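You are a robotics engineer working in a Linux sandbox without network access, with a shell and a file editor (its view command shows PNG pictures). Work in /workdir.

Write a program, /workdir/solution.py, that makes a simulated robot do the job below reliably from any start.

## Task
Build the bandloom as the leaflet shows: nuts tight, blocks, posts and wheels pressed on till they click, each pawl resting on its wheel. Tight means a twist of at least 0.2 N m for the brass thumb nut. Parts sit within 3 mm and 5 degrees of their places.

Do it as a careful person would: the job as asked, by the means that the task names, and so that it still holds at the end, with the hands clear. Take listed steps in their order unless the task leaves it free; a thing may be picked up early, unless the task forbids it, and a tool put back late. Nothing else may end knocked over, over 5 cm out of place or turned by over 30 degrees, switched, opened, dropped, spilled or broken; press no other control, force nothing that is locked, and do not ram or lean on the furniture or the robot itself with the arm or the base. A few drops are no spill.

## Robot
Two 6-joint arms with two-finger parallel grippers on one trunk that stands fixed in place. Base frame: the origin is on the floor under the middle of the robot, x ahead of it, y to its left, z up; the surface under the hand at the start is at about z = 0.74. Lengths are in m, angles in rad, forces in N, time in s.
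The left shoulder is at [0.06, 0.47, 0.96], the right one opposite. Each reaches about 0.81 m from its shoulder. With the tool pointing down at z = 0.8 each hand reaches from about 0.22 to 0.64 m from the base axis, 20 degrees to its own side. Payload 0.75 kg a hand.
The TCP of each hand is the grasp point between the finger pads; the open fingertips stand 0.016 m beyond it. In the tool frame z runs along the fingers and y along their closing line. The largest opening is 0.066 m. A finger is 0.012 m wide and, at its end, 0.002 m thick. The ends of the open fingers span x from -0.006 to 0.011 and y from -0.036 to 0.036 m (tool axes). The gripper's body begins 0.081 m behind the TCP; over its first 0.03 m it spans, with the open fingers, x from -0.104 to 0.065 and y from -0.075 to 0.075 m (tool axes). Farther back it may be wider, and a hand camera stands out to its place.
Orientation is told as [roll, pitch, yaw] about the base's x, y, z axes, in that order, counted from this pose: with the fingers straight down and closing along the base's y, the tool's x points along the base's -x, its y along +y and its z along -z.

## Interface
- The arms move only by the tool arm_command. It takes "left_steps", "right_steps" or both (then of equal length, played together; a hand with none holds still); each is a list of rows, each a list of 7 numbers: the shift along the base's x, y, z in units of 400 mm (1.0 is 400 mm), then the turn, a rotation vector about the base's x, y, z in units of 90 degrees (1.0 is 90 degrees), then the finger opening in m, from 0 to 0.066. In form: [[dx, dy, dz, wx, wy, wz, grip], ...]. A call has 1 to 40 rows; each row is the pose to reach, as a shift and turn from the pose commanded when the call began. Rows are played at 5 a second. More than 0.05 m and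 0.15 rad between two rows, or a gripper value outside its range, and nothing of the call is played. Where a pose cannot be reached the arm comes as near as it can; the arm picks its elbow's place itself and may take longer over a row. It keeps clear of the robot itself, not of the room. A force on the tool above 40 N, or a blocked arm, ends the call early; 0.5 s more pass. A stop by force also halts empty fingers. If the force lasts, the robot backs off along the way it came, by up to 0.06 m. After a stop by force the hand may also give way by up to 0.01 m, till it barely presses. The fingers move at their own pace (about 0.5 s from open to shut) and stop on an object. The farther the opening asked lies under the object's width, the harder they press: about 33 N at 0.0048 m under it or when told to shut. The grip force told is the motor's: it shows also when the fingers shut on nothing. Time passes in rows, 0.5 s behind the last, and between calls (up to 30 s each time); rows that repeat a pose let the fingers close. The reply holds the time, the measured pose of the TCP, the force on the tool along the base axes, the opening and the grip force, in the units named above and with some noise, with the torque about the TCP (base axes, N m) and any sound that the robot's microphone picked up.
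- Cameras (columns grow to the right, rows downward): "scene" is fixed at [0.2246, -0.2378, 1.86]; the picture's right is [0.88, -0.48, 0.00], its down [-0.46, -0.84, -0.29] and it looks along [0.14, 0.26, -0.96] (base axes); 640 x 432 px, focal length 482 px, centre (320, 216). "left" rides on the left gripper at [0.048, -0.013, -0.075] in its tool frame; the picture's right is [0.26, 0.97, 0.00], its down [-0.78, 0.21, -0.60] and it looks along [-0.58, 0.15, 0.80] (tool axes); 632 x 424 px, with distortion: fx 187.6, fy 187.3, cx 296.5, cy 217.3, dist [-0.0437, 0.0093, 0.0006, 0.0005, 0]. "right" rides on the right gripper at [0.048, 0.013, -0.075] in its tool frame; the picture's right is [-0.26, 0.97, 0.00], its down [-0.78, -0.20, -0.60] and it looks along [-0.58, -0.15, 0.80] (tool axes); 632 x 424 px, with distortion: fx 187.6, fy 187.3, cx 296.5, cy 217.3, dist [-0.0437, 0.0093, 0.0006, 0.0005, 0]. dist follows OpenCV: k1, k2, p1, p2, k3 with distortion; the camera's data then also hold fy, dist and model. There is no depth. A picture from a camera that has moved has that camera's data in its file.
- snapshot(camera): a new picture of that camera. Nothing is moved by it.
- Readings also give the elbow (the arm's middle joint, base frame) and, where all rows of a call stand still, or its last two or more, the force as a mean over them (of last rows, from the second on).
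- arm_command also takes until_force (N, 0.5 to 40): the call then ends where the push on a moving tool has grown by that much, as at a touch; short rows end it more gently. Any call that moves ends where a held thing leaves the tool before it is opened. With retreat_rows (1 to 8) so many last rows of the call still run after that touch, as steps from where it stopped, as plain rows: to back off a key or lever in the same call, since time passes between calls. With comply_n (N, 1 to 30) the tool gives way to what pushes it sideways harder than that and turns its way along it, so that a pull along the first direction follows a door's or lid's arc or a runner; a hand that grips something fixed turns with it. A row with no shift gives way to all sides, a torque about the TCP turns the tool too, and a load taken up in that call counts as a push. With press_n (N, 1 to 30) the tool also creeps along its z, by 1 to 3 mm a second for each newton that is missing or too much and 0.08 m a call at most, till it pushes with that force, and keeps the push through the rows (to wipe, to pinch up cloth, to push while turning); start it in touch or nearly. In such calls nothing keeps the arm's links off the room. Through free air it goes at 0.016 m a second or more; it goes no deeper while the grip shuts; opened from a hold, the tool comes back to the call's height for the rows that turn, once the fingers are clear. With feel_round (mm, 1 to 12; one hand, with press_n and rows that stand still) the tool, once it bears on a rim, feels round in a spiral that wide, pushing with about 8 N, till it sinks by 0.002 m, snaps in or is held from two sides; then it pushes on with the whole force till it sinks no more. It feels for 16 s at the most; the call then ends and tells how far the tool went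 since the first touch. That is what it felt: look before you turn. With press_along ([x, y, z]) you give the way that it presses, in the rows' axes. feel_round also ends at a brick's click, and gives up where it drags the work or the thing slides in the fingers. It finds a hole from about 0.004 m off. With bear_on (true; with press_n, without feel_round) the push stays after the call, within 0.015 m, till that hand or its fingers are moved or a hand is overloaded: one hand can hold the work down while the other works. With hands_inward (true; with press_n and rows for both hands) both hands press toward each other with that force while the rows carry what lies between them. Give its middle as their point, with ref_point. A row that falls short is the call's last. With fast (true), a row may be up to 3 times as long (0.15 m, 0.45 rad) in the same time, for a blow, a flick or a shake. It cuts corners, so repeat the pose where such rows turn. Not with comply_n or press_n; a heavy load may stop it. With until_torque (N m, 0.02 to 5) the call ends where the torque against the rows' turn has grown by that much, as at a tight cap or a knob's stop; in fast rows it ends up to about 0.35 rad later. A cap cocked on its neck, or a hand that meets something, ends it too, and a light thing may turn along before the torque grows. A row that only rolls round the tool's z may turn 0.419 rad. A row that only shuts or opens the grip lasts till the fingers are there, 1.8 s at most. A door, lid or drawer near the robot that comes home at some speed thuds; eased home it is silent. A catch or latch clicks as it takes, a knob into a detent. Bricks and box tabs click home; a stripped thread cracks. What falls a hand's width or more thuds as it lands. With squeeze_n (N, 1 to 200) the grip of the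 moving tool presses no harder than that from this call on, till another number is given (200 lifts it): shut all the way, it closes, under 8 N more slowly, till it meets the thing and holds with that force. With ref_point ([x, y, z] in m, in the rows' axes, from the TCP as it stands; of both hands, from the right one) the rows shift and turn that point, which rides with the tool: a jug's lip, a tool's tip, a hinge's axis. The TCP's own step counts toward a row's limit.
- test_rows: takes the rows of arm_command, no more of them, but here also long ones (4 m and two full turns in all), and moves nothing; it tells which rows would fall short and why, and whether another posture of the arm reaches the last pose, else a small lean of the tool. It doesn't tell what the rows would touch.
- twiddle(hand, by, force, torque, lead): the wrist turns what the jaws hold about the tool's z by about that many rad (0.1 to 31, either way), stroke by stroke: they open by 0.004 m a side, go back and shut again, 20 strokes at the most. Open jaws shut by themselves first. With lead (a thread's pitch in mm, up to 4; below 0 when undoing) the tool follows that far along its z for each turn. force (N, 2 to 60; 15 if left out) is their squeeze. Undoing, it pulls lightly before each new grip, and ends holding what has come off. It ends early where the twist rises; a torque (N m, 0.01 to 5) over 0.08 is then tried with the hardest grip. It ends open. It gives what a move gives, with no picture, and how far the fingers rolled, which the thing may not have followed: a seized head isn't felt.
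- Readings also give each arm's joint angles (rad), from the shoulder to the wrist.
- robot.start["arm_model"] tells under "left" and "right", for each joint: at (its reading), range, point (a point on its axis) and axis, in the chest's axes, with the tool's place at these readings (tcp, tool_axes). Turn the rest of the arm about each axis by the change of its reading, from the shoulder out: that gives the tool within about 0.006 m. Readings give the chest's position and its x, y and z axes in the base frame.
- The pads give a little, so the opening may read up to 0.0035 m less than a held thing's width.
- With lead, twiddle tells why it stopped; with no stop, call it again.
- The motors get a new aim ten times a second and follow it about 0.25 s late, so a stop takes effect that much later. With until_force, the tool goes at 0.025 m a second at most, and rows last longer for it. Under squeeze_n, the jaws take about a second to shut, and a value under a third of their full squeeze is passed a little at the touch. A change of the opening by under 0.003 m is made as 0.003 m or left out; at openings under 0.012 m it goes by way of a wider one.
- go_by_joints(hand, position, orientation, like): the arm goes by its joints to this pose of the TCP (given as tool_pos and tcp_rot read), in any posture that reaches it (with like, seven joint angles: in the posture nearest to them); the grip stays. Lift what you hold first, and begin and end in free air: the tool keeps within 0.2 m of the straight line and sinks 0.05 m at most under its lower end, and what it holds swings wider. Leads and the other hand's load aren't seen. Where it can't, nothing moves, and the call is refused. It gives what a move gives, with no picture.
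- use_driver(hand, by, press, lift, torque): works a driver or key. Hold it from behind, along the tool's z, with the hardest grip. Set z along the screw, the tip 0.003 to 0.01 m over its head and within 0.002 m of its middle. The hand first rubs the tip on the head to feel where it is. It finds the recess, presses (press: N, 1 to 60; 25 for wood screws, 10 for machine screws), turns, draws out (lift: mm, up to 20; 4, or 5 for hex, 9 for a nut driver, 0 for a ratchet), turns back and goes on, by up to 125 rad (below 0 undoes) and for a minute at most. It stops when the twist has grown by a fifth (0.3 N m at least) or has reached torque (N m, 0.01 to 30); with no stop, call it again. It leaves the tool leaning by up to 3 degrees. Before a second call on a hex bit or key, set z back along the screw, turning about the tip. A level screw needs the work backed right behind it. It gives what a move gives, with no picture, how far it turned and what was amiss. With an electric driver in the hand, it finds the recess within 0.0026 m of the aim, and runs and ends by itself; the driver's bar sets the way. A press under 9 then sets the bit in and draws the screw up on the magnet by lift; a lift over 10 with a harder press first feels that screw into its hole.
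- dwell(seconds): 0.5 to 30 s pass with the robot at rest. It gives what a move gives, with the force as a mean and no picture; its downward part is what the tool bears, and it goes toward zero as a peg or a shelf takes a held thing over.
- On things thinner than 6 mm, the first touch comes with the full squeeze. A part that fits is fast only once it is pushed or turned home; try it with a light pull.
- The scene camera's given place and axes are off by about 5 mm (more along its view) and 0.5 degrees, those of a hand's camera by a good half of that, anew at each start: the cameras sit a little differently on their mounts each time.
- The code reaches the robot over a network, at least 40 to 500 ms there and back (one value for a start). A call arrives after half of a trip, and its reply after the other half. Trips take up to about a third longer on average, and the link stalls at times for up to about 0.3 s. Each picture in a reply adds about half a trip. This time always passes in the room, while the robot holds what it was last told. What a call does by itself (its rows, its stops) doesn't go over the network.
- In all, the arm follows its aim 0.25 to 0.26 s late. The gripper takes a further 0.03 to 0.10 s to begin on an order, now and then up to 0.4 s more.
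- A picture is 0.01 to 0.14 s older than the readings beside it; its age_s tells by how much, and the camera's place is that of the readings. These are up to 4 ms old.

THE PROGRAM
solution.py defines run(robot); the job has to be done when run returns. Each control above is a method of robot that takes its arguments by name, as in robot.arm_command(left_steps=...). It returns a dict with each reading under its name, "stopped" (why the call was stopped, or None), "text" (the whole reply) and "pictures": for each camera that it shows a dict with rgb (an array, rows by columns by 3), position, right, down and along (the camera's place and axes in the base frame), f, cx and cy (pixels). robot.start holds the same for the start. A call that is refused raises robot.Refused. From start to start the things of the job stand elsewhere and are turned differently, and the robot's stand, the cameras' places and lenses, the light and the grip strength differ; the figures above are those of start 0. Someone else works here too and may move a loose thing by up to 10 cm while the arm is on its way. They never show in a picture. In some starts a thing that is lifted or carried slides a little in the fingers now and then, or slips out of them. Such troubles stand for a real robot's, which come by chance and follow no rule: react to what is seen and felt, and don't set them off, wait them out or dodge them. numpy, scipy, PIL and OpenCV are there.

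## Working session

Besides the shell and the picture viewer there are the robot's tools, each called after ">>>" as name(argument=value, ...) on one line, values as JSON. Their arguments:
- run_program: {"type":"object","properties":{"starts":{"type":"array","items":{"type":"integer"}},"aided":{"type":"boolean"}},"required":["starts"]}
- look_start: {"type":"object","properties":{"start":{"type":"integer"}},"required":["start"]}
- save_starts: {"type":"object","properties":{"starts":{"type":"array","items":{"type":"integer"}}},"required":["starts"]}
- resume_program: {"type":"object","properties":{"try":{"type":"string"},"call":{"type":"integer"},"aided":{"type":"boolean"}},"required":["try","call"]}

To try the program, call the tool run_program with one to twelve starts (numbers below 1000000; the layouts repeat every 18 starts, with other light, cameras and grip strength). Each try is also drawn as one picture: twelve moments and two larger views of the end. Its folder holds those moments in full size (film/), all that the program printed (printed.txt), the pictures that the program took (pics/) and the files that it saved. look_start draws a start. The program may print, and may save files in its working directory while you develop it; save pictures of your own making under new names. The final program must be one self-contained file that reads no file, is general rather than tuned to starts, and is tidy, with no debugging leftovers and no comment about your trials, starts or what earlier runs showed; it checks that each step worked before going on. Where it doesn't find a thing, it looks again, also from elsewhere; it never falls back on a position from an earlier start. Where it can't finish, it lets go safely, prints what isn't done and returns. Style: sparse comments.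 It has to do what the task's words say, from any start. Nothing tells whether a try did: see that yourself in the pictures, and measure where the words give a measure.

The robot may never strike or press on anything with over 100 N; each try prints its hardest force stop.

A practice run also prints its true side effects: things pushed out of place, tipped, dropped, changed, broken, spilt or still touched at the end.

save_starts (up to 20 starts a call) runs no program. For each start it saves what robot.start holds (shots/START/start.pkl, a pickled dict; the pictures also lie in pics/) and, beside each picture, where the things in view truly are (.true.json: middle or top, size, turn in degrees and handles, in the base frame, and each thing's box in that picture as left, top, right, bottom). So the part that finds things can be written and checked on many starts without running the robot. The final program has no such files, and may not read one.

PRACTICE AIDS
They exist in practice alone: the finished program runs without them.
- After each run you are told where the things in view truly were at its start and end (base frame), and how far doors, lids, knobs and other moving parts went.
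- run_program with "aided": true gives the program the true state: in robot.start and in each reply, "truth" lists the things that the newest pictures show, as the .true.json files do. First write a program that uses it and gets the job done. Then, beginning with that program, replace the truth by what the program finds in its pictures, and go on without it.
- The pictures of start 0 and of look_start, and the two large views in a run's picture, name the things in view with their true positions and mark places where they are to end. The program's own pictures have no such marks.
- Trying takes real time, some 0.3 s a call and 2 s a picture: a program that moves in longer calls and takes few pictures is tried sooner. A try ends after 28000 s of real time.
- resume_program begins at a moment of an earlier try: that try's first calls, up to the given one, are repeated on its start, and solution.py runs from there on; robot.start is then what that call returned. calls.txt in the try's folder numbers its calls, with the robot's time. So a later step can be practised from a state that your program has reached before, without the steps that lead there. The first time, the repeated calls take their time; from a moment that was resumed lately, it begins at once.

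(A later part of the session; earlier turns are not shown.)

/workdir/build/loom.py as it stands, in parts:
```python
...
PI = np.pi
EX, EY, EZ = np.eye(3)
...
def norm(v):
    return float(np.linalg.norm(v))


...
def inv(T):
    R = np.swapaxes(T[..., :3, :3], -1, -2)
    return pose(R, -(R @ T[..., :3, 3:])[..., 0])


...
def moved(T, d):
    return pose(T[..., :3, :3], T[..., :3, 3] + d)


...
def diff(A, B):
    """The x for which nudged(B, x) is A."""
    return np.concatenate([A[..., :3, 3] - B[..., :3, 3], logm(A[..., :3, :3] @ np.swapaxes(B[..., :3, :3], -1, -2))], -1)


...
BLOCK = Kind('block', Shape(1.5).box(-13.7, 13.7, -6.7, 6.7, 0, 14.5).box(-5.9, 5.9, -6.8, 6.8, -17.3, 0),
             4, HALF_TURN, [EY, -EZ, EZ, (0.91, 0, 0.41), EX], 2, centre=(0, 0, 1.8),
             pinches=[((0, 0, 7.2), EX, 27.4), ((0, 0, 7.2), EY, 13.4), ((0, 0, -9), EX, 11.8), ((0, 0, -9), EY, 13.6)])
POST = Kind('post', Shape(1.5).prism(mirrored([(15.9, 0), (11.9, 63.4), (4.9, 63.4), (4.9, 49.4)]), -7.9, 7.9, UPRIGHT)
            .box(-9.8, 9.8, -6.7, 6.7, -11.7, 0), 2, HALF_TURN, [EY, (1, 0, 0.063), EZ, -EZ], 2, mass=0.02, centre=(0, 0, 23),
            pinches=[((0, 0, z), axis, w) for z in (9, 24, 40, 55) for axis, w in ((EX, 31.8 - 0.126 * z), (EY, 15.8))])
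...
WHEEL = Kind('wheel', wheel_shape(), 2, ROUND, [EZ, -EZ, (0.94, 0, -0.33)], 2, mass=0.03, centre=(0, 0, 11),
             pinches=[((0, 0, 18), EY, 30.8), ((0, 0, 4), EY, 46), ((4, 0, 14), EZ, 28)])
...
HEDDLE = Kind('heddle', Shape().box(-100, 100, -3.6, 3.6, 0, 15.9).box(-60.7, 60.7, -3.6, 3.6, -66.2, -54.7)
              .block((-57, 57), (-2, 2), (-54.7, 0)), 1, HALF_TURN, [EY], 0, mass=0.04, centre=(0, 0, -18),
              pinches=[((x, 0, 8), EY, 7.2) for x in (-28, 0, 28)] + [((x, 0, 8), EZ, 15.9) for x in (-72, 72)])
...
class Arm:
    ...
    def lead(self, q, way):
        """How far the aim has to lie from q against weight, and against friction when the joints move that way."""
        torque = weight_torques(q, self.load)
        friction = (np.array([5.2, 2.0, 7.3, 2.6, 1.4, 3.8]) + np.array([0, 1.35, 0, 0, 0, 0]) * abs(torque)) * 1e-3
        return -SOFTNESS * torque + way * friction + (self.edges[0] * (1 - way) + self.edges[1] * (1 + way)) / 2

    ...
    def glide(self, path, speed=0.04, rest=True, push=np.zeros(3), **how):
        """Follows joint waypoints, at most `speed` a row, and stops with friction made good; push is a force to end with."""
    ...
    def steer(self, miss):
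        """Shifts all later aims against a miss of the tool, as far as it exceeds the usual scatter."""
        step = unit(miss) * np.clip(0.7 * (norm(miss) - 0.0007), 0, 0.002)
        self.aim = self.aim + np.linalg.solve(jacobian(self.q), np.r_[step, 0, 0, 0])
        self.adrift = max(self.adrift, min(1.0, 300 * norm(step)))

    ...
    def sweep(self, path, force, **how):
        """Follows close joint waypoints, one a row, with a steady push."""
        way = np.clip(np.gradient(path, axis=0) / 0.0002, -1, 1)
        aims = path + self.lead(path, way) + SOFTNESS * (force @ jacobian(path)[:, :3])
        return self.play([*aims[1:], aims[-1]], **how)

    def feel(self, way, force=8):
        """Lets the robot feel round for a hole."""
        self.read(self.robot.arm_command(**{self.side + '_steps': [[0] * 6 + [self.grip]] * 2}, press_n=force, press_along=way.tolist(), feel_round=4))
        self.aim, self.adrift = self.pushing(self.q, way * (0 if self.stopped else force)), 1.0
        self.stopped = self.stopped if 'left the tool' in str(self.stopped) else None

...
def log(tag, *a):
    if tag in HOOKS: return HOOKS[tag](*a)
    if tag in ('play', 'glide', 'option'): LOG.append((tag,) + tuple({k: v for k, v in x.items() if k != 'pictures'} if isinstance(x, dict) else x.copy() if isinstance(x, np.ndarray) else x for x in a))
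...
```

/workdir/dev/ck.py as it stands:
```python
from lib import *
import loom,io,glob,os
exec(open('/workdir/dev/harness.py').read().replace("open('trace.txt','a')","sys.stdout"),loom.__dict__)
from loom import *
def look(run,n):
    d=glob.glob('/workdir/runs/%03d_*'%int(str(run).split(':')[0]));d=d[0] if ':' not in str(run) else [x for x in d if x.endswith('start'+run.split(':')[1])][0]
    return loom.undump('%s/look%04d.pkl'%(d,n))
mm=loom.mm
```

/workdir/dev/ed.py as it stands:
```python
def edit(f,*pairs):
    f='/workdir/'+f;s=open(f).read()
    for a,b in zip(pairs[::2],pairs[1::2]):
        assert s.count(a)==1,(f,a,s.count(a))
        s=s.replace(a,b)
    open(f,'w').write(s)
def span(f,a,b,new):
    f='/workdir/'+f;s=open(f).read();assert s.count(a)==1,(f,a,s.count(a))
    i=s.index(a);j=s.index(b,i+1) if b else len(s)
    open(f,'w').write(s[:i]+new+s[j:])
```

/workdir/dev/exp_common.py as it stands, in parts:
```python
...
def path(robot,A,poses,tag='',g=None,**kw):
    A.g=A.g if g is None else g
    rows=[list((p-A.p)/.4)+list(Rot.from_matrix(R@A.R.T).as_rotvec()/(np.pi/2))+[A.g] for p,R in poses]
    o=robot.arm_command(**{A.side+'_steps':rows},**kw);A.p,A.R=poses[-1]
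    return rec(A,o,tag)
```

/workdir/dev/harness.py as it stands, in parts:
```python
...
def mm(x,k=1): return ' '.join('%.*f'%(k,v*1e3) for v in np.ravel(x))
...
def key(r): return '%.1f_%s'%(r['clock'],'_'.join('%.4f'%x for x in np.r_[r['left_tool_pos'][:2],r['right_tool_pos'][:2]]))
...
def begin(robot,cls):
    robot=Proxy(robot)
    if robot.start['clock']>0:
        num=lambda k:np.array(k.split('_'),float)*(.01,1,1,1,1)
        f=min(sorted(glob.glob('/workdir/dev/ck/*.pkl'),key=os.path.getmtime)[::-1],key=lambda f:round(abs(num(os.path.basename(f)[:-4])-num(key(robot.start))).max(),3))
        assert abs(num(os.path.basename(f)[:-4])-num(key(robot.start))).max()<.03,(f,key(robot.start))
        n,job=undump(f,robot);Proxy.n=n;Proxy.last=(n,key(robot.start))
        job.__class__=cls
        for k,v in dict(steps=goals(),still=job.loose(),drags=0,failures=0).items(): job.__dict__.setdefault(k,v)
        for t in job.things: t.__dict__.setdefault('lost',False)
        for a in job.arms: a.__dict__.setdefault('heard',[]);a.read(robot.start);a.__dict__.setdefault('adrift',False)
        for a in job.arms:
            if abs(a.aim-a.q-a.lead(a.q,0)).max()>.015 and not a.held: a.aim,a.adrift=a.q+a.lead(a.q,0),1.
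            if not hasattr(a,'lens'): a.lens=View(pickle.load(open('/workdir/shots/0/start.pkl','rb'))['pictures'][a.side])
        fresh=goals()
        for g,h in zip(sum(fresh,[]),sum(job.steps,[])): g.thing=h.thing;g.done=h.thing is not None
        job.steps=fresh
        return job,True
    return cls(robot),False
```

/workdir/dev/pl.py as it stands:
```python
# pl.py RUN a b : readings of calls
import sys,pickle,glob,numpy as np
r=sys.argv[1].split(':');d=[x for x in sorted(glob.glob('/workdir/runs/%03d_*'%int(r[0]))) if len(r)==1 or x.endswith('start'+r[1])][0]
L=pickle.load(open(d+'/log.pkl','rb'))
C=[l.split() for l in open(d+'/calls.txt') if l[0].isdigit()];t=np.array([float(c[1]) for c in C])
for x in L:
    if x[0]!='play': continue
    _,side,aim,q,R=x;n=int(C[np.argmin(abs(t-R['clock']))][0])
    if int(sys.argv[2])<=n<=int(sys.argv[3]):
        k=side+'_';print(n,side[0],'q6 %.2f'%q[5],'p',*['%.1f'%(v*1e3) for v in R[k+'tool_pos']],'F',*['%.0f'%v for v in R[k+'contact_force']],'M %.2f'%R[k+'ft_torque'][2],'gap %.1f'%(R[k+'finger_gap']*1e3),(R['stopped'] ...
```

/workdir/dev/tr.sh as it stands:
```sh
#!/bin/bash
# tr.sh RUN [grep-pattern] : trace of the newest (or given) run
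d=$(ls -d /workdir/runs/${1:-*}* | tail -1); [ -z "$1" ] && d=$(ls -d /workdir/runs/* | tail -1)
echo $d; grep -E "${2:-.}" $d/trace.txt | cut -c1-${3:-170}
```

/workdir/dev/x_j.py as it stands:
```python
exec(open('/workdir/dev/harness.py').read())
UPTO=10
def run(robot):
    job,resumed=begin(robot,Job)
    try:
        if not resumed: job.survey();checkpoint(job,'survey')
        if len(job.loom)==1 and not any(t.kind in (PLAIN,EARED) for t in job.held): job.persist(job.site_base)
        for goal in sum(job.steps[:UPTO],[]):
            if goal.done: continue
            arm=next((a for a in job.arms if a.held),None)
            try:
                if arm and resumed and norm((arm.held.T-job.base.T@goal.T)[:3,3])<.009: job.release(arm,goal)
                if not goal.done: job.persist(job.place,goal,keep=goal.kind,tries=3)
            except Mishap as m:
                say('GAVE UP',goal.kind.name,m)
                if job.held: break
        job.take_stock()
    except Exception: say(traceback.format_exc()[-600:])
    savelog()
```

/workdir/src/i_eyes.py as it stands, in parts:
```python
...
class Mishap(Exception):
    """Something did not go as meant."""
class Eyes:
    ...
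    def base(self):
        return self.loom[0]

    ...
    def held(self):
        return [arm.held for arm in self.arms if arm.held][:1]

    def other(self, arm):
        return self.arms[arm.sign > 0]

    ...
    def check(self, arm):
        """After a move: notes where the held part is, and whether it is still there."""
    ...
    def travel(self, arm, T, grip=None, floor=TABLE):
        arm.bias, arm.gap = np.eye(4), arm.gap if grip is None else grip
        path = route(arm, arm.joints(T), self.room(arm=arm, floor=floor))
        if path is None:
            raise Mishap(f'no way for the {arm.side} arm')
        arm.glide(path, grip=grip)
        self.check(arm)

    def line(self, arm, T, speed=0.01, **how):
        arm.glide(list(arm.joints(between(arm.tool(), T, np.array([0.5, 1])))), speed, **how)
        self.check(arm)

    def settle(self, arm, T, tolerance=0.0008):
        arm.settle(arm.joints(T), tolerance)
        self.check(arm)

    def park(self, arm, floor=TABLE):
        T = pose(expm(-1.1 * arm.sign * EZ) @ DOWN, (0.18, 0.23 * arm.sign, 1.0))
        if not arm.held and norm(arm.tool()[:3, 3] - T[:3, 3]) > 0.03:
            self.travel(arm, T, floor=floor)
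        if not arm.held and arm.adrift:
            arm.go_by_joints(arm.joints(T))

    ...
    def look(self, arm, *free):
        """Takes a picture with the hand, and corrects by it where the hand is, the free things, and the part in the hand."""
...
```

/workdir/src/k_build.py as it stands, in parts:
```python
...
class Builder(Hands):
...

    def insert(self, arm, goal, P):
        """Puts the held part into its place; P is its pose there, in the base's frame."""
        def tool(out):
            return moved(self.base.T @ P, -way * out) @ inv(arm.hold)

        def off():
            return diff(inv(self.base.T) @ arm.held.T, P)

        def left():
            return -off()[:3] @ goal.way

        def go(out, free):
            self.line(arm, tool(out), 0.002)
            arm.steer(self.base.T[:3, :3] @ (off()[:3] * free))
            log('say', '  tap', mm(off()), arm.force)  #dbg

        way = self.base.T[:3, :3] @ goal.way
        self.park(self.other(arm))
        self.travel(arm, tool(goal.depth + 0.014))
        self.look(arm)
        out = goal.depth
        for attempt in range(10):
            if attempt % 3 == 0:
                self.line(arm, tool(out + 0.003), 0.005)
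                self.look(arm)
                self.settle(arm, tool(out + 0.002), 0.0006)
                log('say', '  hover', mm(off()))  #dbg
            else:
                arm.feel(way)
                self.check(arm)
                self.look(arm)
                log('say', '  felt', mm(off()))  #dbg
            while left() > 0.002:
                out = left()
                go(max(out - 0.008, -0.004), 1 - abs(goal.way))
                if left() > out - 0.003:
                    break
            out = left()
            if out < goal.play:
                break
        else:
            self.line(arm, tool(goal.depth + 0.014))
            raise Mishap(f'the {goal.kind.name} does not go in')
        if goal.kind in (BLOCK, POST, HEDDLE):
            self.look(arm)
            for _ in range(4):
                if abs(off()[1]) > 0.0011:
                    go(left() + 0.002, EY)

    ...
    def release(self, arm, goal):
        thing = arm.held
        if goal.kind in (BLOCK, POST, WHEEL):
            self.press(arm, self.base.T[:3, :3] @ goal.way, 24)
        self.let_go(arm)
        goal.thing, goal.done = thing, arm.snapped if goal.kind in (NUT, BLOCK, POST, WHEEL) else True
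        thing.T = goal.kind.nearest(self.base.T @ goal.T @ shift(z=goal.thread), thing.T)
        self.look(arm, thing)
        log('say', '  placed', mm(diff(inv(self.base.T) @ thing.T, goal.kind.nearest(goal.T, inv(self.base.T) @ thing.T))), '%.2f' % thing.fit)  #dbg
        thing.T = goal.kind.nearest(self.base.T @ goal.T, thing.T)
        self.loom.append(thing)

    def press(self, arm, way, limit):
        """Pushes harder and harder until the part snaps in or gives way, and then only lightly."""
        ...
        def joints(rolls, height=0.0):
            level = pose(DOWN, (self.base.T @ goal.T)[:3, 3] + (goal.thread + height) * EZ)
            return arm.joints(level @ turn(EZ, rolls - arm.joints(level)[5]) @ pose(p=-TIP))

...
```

```bash
cd /workdir; dev/tr.sh "" . 130 | grep -v "  loom [0-9]" | grep -v -E "hold |checkpoint|seen|across" | cut -c1-110 | head -130; dev/tr.sh "" "MISHAP|GAVE" | cut -c1-90 | tail -32
```

```text
/workdir/runs/037_start0
[734]   placed 0.3 0.6 0.3 -3.6 0.0 6.1 0.75
[736]   loom fit 0.75 0.75 0.6 1.0 0.0 0.0 -0.1 2.7
[736] plan block 3.2 ['R27', 'L13']
[746]   close right block miss 2.4 5.4 -35.2 3.8 5.4 4.9 gap 0.0 27.4 26.1
[748] MISHAP the fingers missed the block
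[750]   loom fit 0.75 0.75 -0.6 -0.3 0.0 0.0 -0.1 -1.0
[750] lost block [ 0.3588 -0.1363  0.755 ]
[759] search ['block'] [ 0.3588 -0.1363  0.755 ] 0.041015784130056285 [(array([ 0.3579, -0.136 ,  0.7553]), np
[759] plan block 3.3 ['R27', 'L13']
[769]   close right block miss -8.5 -4.6 -34.5 4.4 10.9 8.9 gap 0.0 27.4 26.0
[771] MISHAP the fingers missed the block
[773]   loom fit 0.75 0.75 -0.1 0.3 0.0 0.0 -0.1 -1.2
[773] lost block [ 0.3582 -0.1354  0.7551]
[781] search ['block'] [ 0.3582 -0.1354  0.7551] 0.041015784130056285 [(array([ 0.3584, -0.1365,  0.7554]), np
[781] plan block 3.5 ['R12', 'L13']
[791]   close right block miss -9.3 -3.2 -35.2 2.1 5.8 9.4 gap 0.0 11.8 24.7
[793] MISHAP the fingers missed the block
[793] GAVE UP block the fingers missed the block
[795]   loom fit 0.75 0.75 0.3 -0.7 0.0 0.0 -0.0 -0.8
[795] lost block [ 0.3583 -0.1354  0.7552]
[803] search ['block'] [ 0.3583 -0.1354  0.7552] 0.041015784130056285 [(array([ 0.358 , -0.1364,  0.7541]), np
[803] plan block 4.2 ['R12', 'L13']
[813]   close right block miss -9.1 -2.6 -32.7 -2.8 7.8 8.9 gap 0.0 11.8 26.0
[815] MISHAP the fingers missed the block
[817]   loom fit 0.74 0.75 -0.1 0.4 0.0 -0.0 -0.0 0.8
[817] lost block [ 0.3582 -0.1358  0.7542]
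[825] search ['block'] [ 0.3582 -0.1358  0.7542] 0.041015784130056285 [(array([ 0.3576, -0.1363,  0.7545]), np
[825] plan block 4.7 ['R12', 'L13']
[835]   close right block miss -0.1 5.0 -36.7 14.5 -4.8 0.5 gap 0.0 11.8 25.5
[837] MISHAP the fingers missed the block
[839]   loom fit 0.75 0.74 -0.3 -0.6 0.0 -0.0 -0.0 1.9
[839] lost block [ 0.3582 -0.1363  0.7543]
[847] search ['block'] [ 0.3582 -0.1363  0.7543] 0.041015784130056285 [(array([ 0.3583, -0.1357,  0.7545]), np
[847] plan block 4.4 ['R12', 'L13']
[857]   close right block miss -6.7 -1.3 -36.3 -3.9 14.0 11.9 gap 0.0 11.8 25.7
[859] MISHAP the fingers missed the block
[859] GAVE UP block the fingers missed the block
[861]   loom fit 0.75 0.75 -0.0 1.4 0.0 -0.1 -0.0 2.1
[861] lost block [ 0.3583 -0.1357  0.7545]
[869] search ['block'] [ 0.3583 -0.1357  0.7545] 0.041015784130056285 [(array([ 0.3585, -0.1364,  0.7541]), np
[869] plan block 3.4 ['R27', 'L13']
[879]   close right block miss 0.6 -0.9 -34.9 -6.1 9.8 -1.0 gap 0.0 27.4 25.7
[881] MISHAP the fingers missed the block
[883]   loom fit 0.75 0.74 -0.5 1.0 0.0 -0.1 -0.1 0.9
[883] lost block [ 0.3585 -0.1358  0.7539]
[891] search ['block'] [ 0.3585 -0.1358  0.7539] 0.041015784130056285 [(array([ 0.3589, -0.1358,  0.7537]), np
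[891] plan block 3.4 ['R27', 'L13']
[901]   close right block miss 1.8 0.4 -37.0 -6.1 13.3 1.9 gap 0.0 27.4 25.2
[903] MISHAP the fingers missed the block
[905]   loom fit 0.74 0.74 -0.1 -1.3 0.0 -0.1 -0.0 0.6
[905] lost block [ 0.3586 -0.136   0.7537]
[914] search ['block'] [ 0.3586 -0.136   0.7537] 0.041015784130056285 [(array([ 0.3583, -0.1359,  0.7554]), np
[914] plan block 3.5 ['R12', 'L13']
[924]   close right block miss -7.4 -1.9 -33.8 2.9 8.8 14.1 gap 0.0 11.8 26.0
[926] MISHAP the fingers missed the block
[926] GAVE UP block the fingers missed the block
[928]   loom fit 0.74 0.74 -1.0 -0.2 0.0 -0.1 -0.0 0.3
[928] lost block [ 0.3584 -0.1354  0.7552]
[936] search ['block'] [ 0.3584 -0.1354  0.7552] 0.041015784130056285 [(array([ 0.3576, -0.1359,  0.7539]), np
[936] plan block 3.4 ['R12', 'L13']
[946]   close right block miss -7.3 -3.2 -34.3 -3.0 10.1 6.0 gap 0.0 11.8 26.2
[948] MISHAP the fingers missed the block
[950]   loom fit 0.74 0.75 0.5 0.6 0.0 -0.1 -0.0 2.2
[950] lost block [ 0.3579 -0.136   0.7541]
[958] search ['block'] [ 0.3579 -0.136   0.7541] 0.041015784130056285 [(array([ 0.3583, -0.1358,  0.7532]), np
[958] plan block 3.4 ['R27', 'L13']
[968]   close right block miss -0.8 -2.8 -35.0 1.5 0.2 8.0 gap 0.0 27.4 25.5
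[970] MISHAP the fingers missed the block
[972]   loom fit 0.75 0.75 -1.7 0.1 0.0 -0.0 -0.0 -0.4
[972] lost block [ 0.3585 -0.136   0.7532]
[980] search ['block'] [ 0.3585 -0.136   0.7532] 0.041015784130056285 [(array([ 0.3583, -0.1359,  0.7535]), np
[980] plan block 3.6 ['R12', 'L13']
[990]   close right block miss -8.2 -1.5 -37.3 -1.0 15.0 13.9 gap 0.0 11.8 25.6
[992] MISHAP the fingers missed the block
[992] GAVE UP block the fingers missed the block
[994]   loom fit 0.75 0.75 -0.5 -1.0 0.0 -0.0 -0.0 1.9
[994] lost block [ 0.3581 -0.1362  0.7537]
[1003] search ['block'] [ 0.3581 -0.1362  0.7537] 0.041015784130056285 [(array([ 0.358 , -0.1361,  0.7539]), n
[1003] plan wheel 2.1 ['L31']
[1014]   close left wheel miss -1.3 -1.7 1.8 4.6 2.1 2.9 gap 29.3 30.8 33.5
[1016] plan wheel 2.2 ['L29']
[1024]   hover -1.0 -16.4 -1.2 -1.9 3.8 -0.8
[1025]   tap -0.7 -14.3 -4.8 -14.0 8.4 -7.3 [-4.2  0.2 -1.9]
[1026]   >> arm_command stopped in row 2 (left hand): it sank and bears again, or is held from two sides; the 
[1027]   loom fit 0.52 0.67 1.1 0.2 -0.0 -0.1 0.2 -14.3
[1027]   felt -0.8 -13.6 -4.2 15.1 4.1 5.9
[1028]   tap -0.5 -13.3 -3.7 -12.3 12.5 -14.0 [-6.5  2.8 -1.5]
[1029]   >> arm_command stopped in row 2 (left hand): it sank and bears again, or is held from two sides; the 
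[1030]   loom fit 0.40 0.65 1.7 0.1 0.1 0.1 0.3 -17.0
[1030]   felt -1.3 -13.5 -4.6 18.3 22.8 8.7
[1031]   tap 0.3 -12.2 -4.4 -13.2 7.9 -9.6 [-6.1  1.7  0.5]
[1036]   hover 1.7 -13.6 1.0 0.7 -5.8 -1.4
[1037]   tap 1.8 -12.4 -2.3 -10.9 5.2 -11.4 [-7.1  0.6 -0.7]
[1038]   >> arm_command stopped in row 2 (left hand): it sank and bears again, or is held from two sides; the 
[1039]   loom fit 0.26 0.67 12.9 -0.6 0.2 0.2 0.1 -65.2
[1039]   felt 8.0 -13.2 5.1 47.7 3.2 50.3
[1040]   tap 4.2 -13.2 -3.9 -11.3 5.0 -6.9 [-6.5 -0.1  0.7]
[1041]   >> arm_command stopped in row 2 (left hand): it sank and bears again, or is held from two sides; the 
[1042]   loom fit 0.27 0.63 4.3 -0.1 -0.0 -0.1 0.2 -38.7
[1042]   felt 3.7 -13.5 -5.0 35.4 14.2 15.7
[1043]   tap 1.2 -13.2 -4.1 -11.7 8.8 -2.5 [-4.1  0.4  0.2]
[1048]   hover -0.4 -17.4 -1.3 -6.0 9.1 -4.9
[1049]   tap -0.5 -12.9 -2.9 -8.6 8.3 -0.3 [-2.8  2.  -1.1]
[1050]   tap -0.2 -12.9 -3.2 -21.4 10.4 -2.3 [-5.2  1.8 -2.6]
[1051]   >> arm_command stopped in row 2 (left hand): it sank and bears again, or is held from two sides; the 
[1052]   loom fit 0.26 0.67 14.3 -2.5 -0.1 0.4 0.5 -83.7
[1052]   felt 5.3 -13.5 3.5 19.4 14.4 75.1
[1053]   tap 2.8 -13.2 -4.6 -19.8 1.5 -3.1 [-4.1  1.7 -1.7]
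[1054]   >> arm_command stopped in row 2 (left hand): it sank and bears again, or is held from two sides; the 
[1055]   loom fit 0.26 0.67 4.2 -0.6 0.2 0.5 0.2 -35.9
[1055]   felt 3.8 -13.5 -6.8 31.0 11.4 4.6
[1056]   tap 0.8 -13.2 -5.9 -24.5 8.6 1.9 [-5.   1.7 -1.9]
[1061]   hover 2.9 -14.8 -1.4 -4.2 -0.3 2.5
[1062]   tap 3.2 -12.6 -2.9 -22.6 6.5 0.8 [-4.5  1.4 -0.6]
[1063] MISHAP the wheel does not go in
[1065]   loom fit 0.77 0.77 3.3 0.6 0.0 -0.0 0.1 5.1
[1065] plan wheel 1.2 ['L29']
[1074]   hover -0.5 -20.1 -0.9 -11.0 -0.5 -1.2
[1075]   tap 1.4 -11.6 1.2 1.3 -2.4 -2.9 [-0.2 -0.2 -0.1]
[1076]   tap 0.7 -5.3 -1.1 -9.9 -2.9 -11.2 [-0.1  0.   0. ]
[1077]   tap 1.7 -3.2 -0.7 -16.6 -2.2 -15.6 [-7.1  3.7  3.4]
[1078]   press 6 0.1 0.1 0.3 [-6.2  0.6 -3.9]
[1079]   press 10 -0.7 0.1 0.6 [-5.6  1.6 -4.6]
[1080]   press 14 -1.6 2.9 1.6 [-6.8  0.9 -5.1]
[1081]   press 18 -3.0 6.3 4.1 [-4.4  1.1 -4.5]
[1082]   press 22 -3.7 7.4 4.8 [-6.4  2.1 -4.5]
[1083]   press 26 -5.0 10.8 5.8 [-6.8  3.  -5.5]
[1087]   loom fit 0.37 0.65 5.1 -2.9 -0.2 0.5 0.8 -54.5
[1087]   placed 7.7 -12.8 -0.1 15.3 0.0 40.6 0.24
[903] MISHAP the fingers missed the block
[926] MISHAP the fingers missed the block
[926] GAVE UP block the fingers missed the block
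[948] MISHAP the fingers missed the block
[970] MISHAP the fingers missed the block
[992] MISHAP the fingers missed the block
[992] GAVE UP block the fingers missed the block
[1063] MISHAP the wheel does not go in
[1114] MISHAP the fingers missed the wheel
[1136] MISHAP the fingers missed the wheel
[1158] MISHAP the fingers missed the wheel
[1158] GAVE UP wheel the fingers missed the wheel
[1181] MISHAP the fingers missed the pawl
[1203] MISHAP the fingers missed the pawl
[1225] MISHAP the fingers missed the pawl
[1225] GAVE UP pawl the fingers missed the pawl
[1248] MISHAP the fingers missed the pawl
[1270] MISHAP the fingers missed the pawl
[1293] MISHAP the fingers missed the pawl
[1293] GAVE UP pawl the fingers missed the pawl
[1316] MISHAP the fingers missed the post
[1338] MISHAP the fingers missed the post
[1361] MISHAP the fingers missed the post
[1361] GAVE UP post the fingers missed the post
[1383] MISHAP the fingers missed the post
[1407] MISHAP the fingers missed the post
[1430] MISHAP the fingers missed the post
[1430] GAVE UP post the fingers missed the post
[1452] MISHAP the fingers missed the bobbin
[1487] MISHAP the fingers missed the bobbin
[1511] MISHAP the bobbin is not where it was
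[1511] GAVE UP bobbin the bobbin is not where it was
```

```bash
cd /workdir/dev; python pl.py 37 733 748; python t_glide.py 37 734 748; python pl.py 37 1074 1086
```

```text
734 r q6 -1.98 p 395.0 12.4 853.9 F -1 -3 -0 M 0.02 gap 36.5 
735 r q6 -1.99 p 376.9 13.0 916.7 F 4 7 0 M 0.01 gap 36.5 
737 r q6 0.07 p 167.6 -218.2 1034.7 F -1 -1 -1 M -0.03 gap 36.5 
739 r q6 -0.72 p 354.0 -130.2 887.0 F 1 1 0 M -0.02 gap 36.5 
741 r q6 -0.67 p 347.0 -128.3 836.2 F -0 -2 -1 M -0.01 gap 36.5 
743 r q6 -0.59 p 347.3 -129.7 812.1 F -1 -3 0 M 0.01 gap 36.5 
744 r q6 -0.59 p 348.6 -127.1 802.8 F -0 0 -1 M 0.08 gap 36.5 
745 r q6 -0.59 p 348.7 -127.5 803.0 F -1 -0 -1 M -0.02 gap 36.5 
746 r q6 -0.59 p 348.7 -127.3 800.5 F -1 -0 -1 M -0.02 gap 36.5 
747 r q6 -0.59 p 349.7 -128.4 801.5 F -0 -1 -0 M -0.01 gap 36.5 
748 r q6 -0.59 p 350.2 -128.5 801.6 F 0 1 -0 M -0.07 gap 0.0 
735 r move 15 -55 -13 4 69 -3 | err 14 -40 -25 6 64 -7 | edge 0 -0 5 2 -3 -1 | -8.8 0.7 29.0
737 r move 67 -985 1066 231 52 2019 | err 40 -24 -92 -6 125 37 | edge 0 -0 5 2 -3 -1 | -10.3 0.8 33.8
739 r move -337 765 -343 40 -424 -813 | err 12 -74 -9 -10 78 25 | edge 0 -0 5 2 -3 -1 | -7.0 -1.7 35.2
741 r move 9 167 38 -38 -196 18 | err 22 -85 16 -12 71 23 | edge 0 -0 5 2 -3 -1 | -11.3 -1.2 33.7
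743 r move 0 121 21 -62 -171 63 | err 17 -88 22 -7 71 13 | edge 0 -0 5 2 -3 -1 | -9.4 -2.7 33.4
744 r move -18 115 -22 4 -98 -12 | err 20 -93 22 -6 67 15 | edge 0 -0 5 2 -3 -1 | -8.9 0.2 36.0
745 r move -20 93 -22 6 -67 -15 | err 19 -94 23 -7 67 17 | edge 0 -0 5 2 -3 -1 | -8.7 -0.2 36.3
746 r move -19 94 -23 7 -67 -17 | err 19 -87 20 -5 66 17 | edge -1 1 4 2 -4 -2 | -8.8 -0.0 33.8
747 r move -19 87 -20 5 -66 -17 | err 15 -88 17 -2 74 16 | edge -2 2 2 3 -4 -3 | -7.8 -1.1 34.8
1074 l q6 -2.37 p 369.7 274.3 823.3 F 1 -1 -1 M 0.08 gap 29.3 
1075 l q6 -2.39 p 368.2 273.7 824.4 F 1 -0 -1 M -0.05 gap 29.3 
1076 l q6 -2.38 p 364.7 275.3 822.1 F -1 1 -2 M 0.00 gap 29.3 
1077 l q6 -2.38 p 372.2 271.0 823.8 F -0 -0 -0 M -0.01 gap 29.3 
1078 l q6 -2.40 p 378.7 270.3 821.7 F -0 0 0 M -0.04 gap 29.6 
1079 l q6 -2.42 p 380.6 268.8 822.2 F -7 4 3 M -0.06 gap 29.6 
1080 l q6 -2.42 p 380.6 268.8 822.5 F -6 1 -4 M 0.04 gap 29.6 
1081 l q6 -2.43 p 380.9 269.6 822.8 F -6 2 -5 M -0.13 gap 29.6 
1082 l q6 -2.43 p 383.9 269.5 823.8 F -7 1 -5 M -0.05 gap 29.6 
1083 l q6 -2.43 p 387.6 269.7 826.2 F -4 1 -4 M -0.07 gap 29.6 
1084 l q6 -2.43 p 388.8 270.1 826.9 F -6 2 -4 M -0.12 gap 29.6 
1085 l q6 -2.42 p 392.5 270.1 827.9 F -7 3 -6 M -0.08 gap 29.6 
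1086 l q6 -2.42 p 392.8 270.8 828.2 F -6 1 -3 M 0.03 gap 29.6 
```

```bash
cd /workdir; cat > /tmp/e.py <<'EOF'
import sys; sys.path.insert(0,'dev')
from ed import *
edit('dev/harness.py',"key=lambda f:round(abs(num(os.path.basename(f)[:-4])-num(key(robot.start))).max(),3))","key=lambda f:round(abs(num(os.path.basename(f)[:-4])-num(key(robot.start)))@(3,1,1,1,1),3))")
edit('src/i_eyes.py',"""        arm.glide(path, grip=grip)
        self.check(arm)
""","""        arm.glide(path, grip=grip)
        self.check(arm)
        if norm((arm.tool() - T)[:3, 3]) > 0.008 and not arm.squeezed_off():
            pass
""") if 0 else 0
edit('src/i_eyes.py',"""        arm.glide(path, grip=grip)
        self.check(arm)
""","""        arm.glide(path, grip=grip)
        self.check(arm)
        if norm((arm.tool() - T)[:3, 3]) > 0.009 and norm(arm.force) < 12:
            log('say', 'ADRIFT', arm.side, mm(diff(arm.tool(), T)))  #dbg
            arm.aim, arm.adrift = arm.q + arm.lead(arm.q, 0), 1.0
            self.line(arm, T)
""")
span('src/k_build.py',"    def insert(self","        if goal.kind in (BLOCK, POST, HEDDLE):",'''    def insert(self, arm, goal, P):
        """Puts the held part into its place, searching under a light push where it sticks; P is its pose there, in the base's frame."""
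        def tool(out, aside=0.0):
            return moved(self.base.T @ P, aside - np.multiply.outer(out, way)) @ inv(arm.hold)

        def off():
            return diff(inv(self.base.T) @ arm.held.T, P)

        def left():
            return -off()[:3] @ goal.way

        def go(out, free):
            self.line(arm, tool(out), 0.002)
            arm.steer(self.base.T[:3, :3] @ (off()[:3] * free))
            log('say', '  tap', mm(off()), arm.force)  #dbg

        def spiral(out):
            s = np.linspace(0, 1, 38)
            angles, radii = 16 * s + self.rng.uniform(0, 2 * PI), 0.7 * stride * np.minimum(6 * s, 1.2 - 1.2 * s)
            aside = np.outer(radii * np.cos(angles), self.base.T[:3, 0]) + np.outer(radii * np.sin(angles), np.cross(way, self.base.T[:3, 0]))
            arm.sweep(arm.joints(tool(out - stride * (0.35 + 0.45 * s), aside)), np.zeros(3))

        way, upright = self.base.T[:3, :3] @ goal.way, goal.way[2] < 0
        out, stride = goal.depth, 0.008 if upright else 0.005
        self.park(self.other(arm))
        self.travel(arm, tool(goal.depth + 0.014))
        self.look(arm)
        for attempt in range(12):
            if attempt % 3 == 0:
                self.line(arm, tool(out + 0.004), 0.005)
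                self.look(arm)
                self.settle(arm, tool(out + 0.002), 0.0006, 4)
                log('say', '  hover', mm(off()))  #dbg
            else:
                if upright and attempt % 3 == 2:
                    arm.feel(way)
                else:
                    spiral(out)
                self.check(arm)
                self.look(arm)
                log('say', '  felt' if upright and attempt % 3 == 2 else '  spiral', mm(off()), arm.force)  #dbg
            while left() > 0.002:
                out = left()
                go(max(out - stride, -stride / 2), 1 - abs(goal.way))
                if left() > out - 0.4 * stride:
                    break
            out = left()
            if out < goal.play:
                break
        else:
            self.line(arm, tool(goal.depth + 0.014))
            raise Mishap(f'the {goal.kind.name} does not go in')
''')
edit('src/i_eyes.py',"""    def settle(self, arm, T, tolerance=0.0008):
        arm.settle(arm.joints(T), tolerance)""","""    def settle(self, arm, T, tolerance=0.0008, tries=3):
        arm.settle(arm.joints(T), tolerance, tries)""")
edit('src/k_build.py',"        if goal.kind in (BLOCK, POST, WHEEL):\n            self.press(","        if goal.kind in (BLOCK, POST):\n            self.press(")
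EOF
python /tmp/e.py; python build.py dev/x_j.py; cd dev; cat > t.py <<'EOF'
from ck import *
job,view=look(37,1027)
arm=job.arms[0];goal=job.steps[5][0]
P=inv(job.base.T)@arm.held.T;way=EY
s=np.linspace(0,1,38)
print(arm.joints(moved(job.base.T@P,np.zeros((38,3))-np.multiply.outer(s*.001,way))@inv(arm.hold)).shape, moved(job.base.T@P,0.0-np.multiply.outer(.001,way)).shape)
EOF
python t.py
```

```text
(38, 6) (4, 4)
```

>>> resume_program(try="035_start0", call=733)

```text
start 0: the program ran to its end; ended at 3014 s after 707 calls; force stops 0; side effects: none; picture: runs/038_start0/film.png
truly, at the start (base frame, m): band loom base middle [0.53, 0.092, 0.779], turned -90.0 degrees; eared loom side middle [0.431, 0.501, 0.793], turned 174.0 degrees; plain loom side middle [0.495, 0.367, 0.786], turned 180.0 degrees; notched brace middle [0.559, -0.226, 0.76], turned 0.0 degrees; round warp beam middle [0.558, -0.109, 0.771], turned -90.0 degrees; notched brace middle [0.593, -0.264, 0.76], turned -4.0 degrees; round warp beam middle [0.558, -0.171, 0.771], turned -90.0 degrees; orange pawl middle [0.357, -0.269, 0.755], turned 180.0 degrees; orange pawl middle [0.394, -0.363, 0.752], turned -107.0 degrees; white rigid heddle middle [0.555, 0.289, 0.794], turned -90.0 degrees; yellow weft bobbin middle [0.444, -0.389, 0.755], turned 178.0 degrees; brass thumb nut middle [0.359, 0.233, 0.756], turned 171.0 degrees; brass thumb nut middle [0.311, 0.344, 0.749], turned 175.0 degrees; black ratchet wheel middle [0.313, 0.107, 0.762], turned 105.0 degrees; black ratchet wheel middle [0.334, -0.192, 0.763], turned -144.0 degrees; bearing block middle [0.38, -0.073, 0.756], turned 170.0 degrees
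truly, at the end (base frame, m): band loom base middle [0.431, 0.128, 0.779], turned -95.0 degrees; eared loom side middle [0.344, 0.135, 0.809], turned -95.0 degrees; plain loom side middle [0.467, 0.125, 0.802], turned 85.0 degrees; notched brace middle [0.415, 0.184, 0.806], turned -5.0 degrees; round warp beam middle [0.393, 0.016, 0.816], turned -95.0 degrees; notched brace middle [0.406, 0.075, 0.806], turned 175.0 degrees; round warp beam middle [0.412, 0.244, 0.816], turned 85.0 degrees; orange pawl middle [0.301, 0.04, 0.846], turned -95.0 degrees; orange pawl middle [0.318, 0.236, 0.846], turned 85.0 degrees; white rigid heddle middle [0.407, 0.13, 0.84], turned -95.0 degrees; yellow weft bobbin middle [0.442, -0.388, 0.755], turned 177.0 degrees; brass thumb nut middle [0.45, 0.126, 0.782], turned 122.0 degrees; brass thumb nut middle [0.361, 0.099, 0.782], turned 52.0 degrees; black ratchet wheel middle [0.313, 0.253, 0.816], turned 85.0 degrees; black ratchet wheel middle [0.295, 0.024, 0.816], turned 85.0 degrees; bearing block middle [0.483, 0.008, 0.839], turned -94.0 degrees
```

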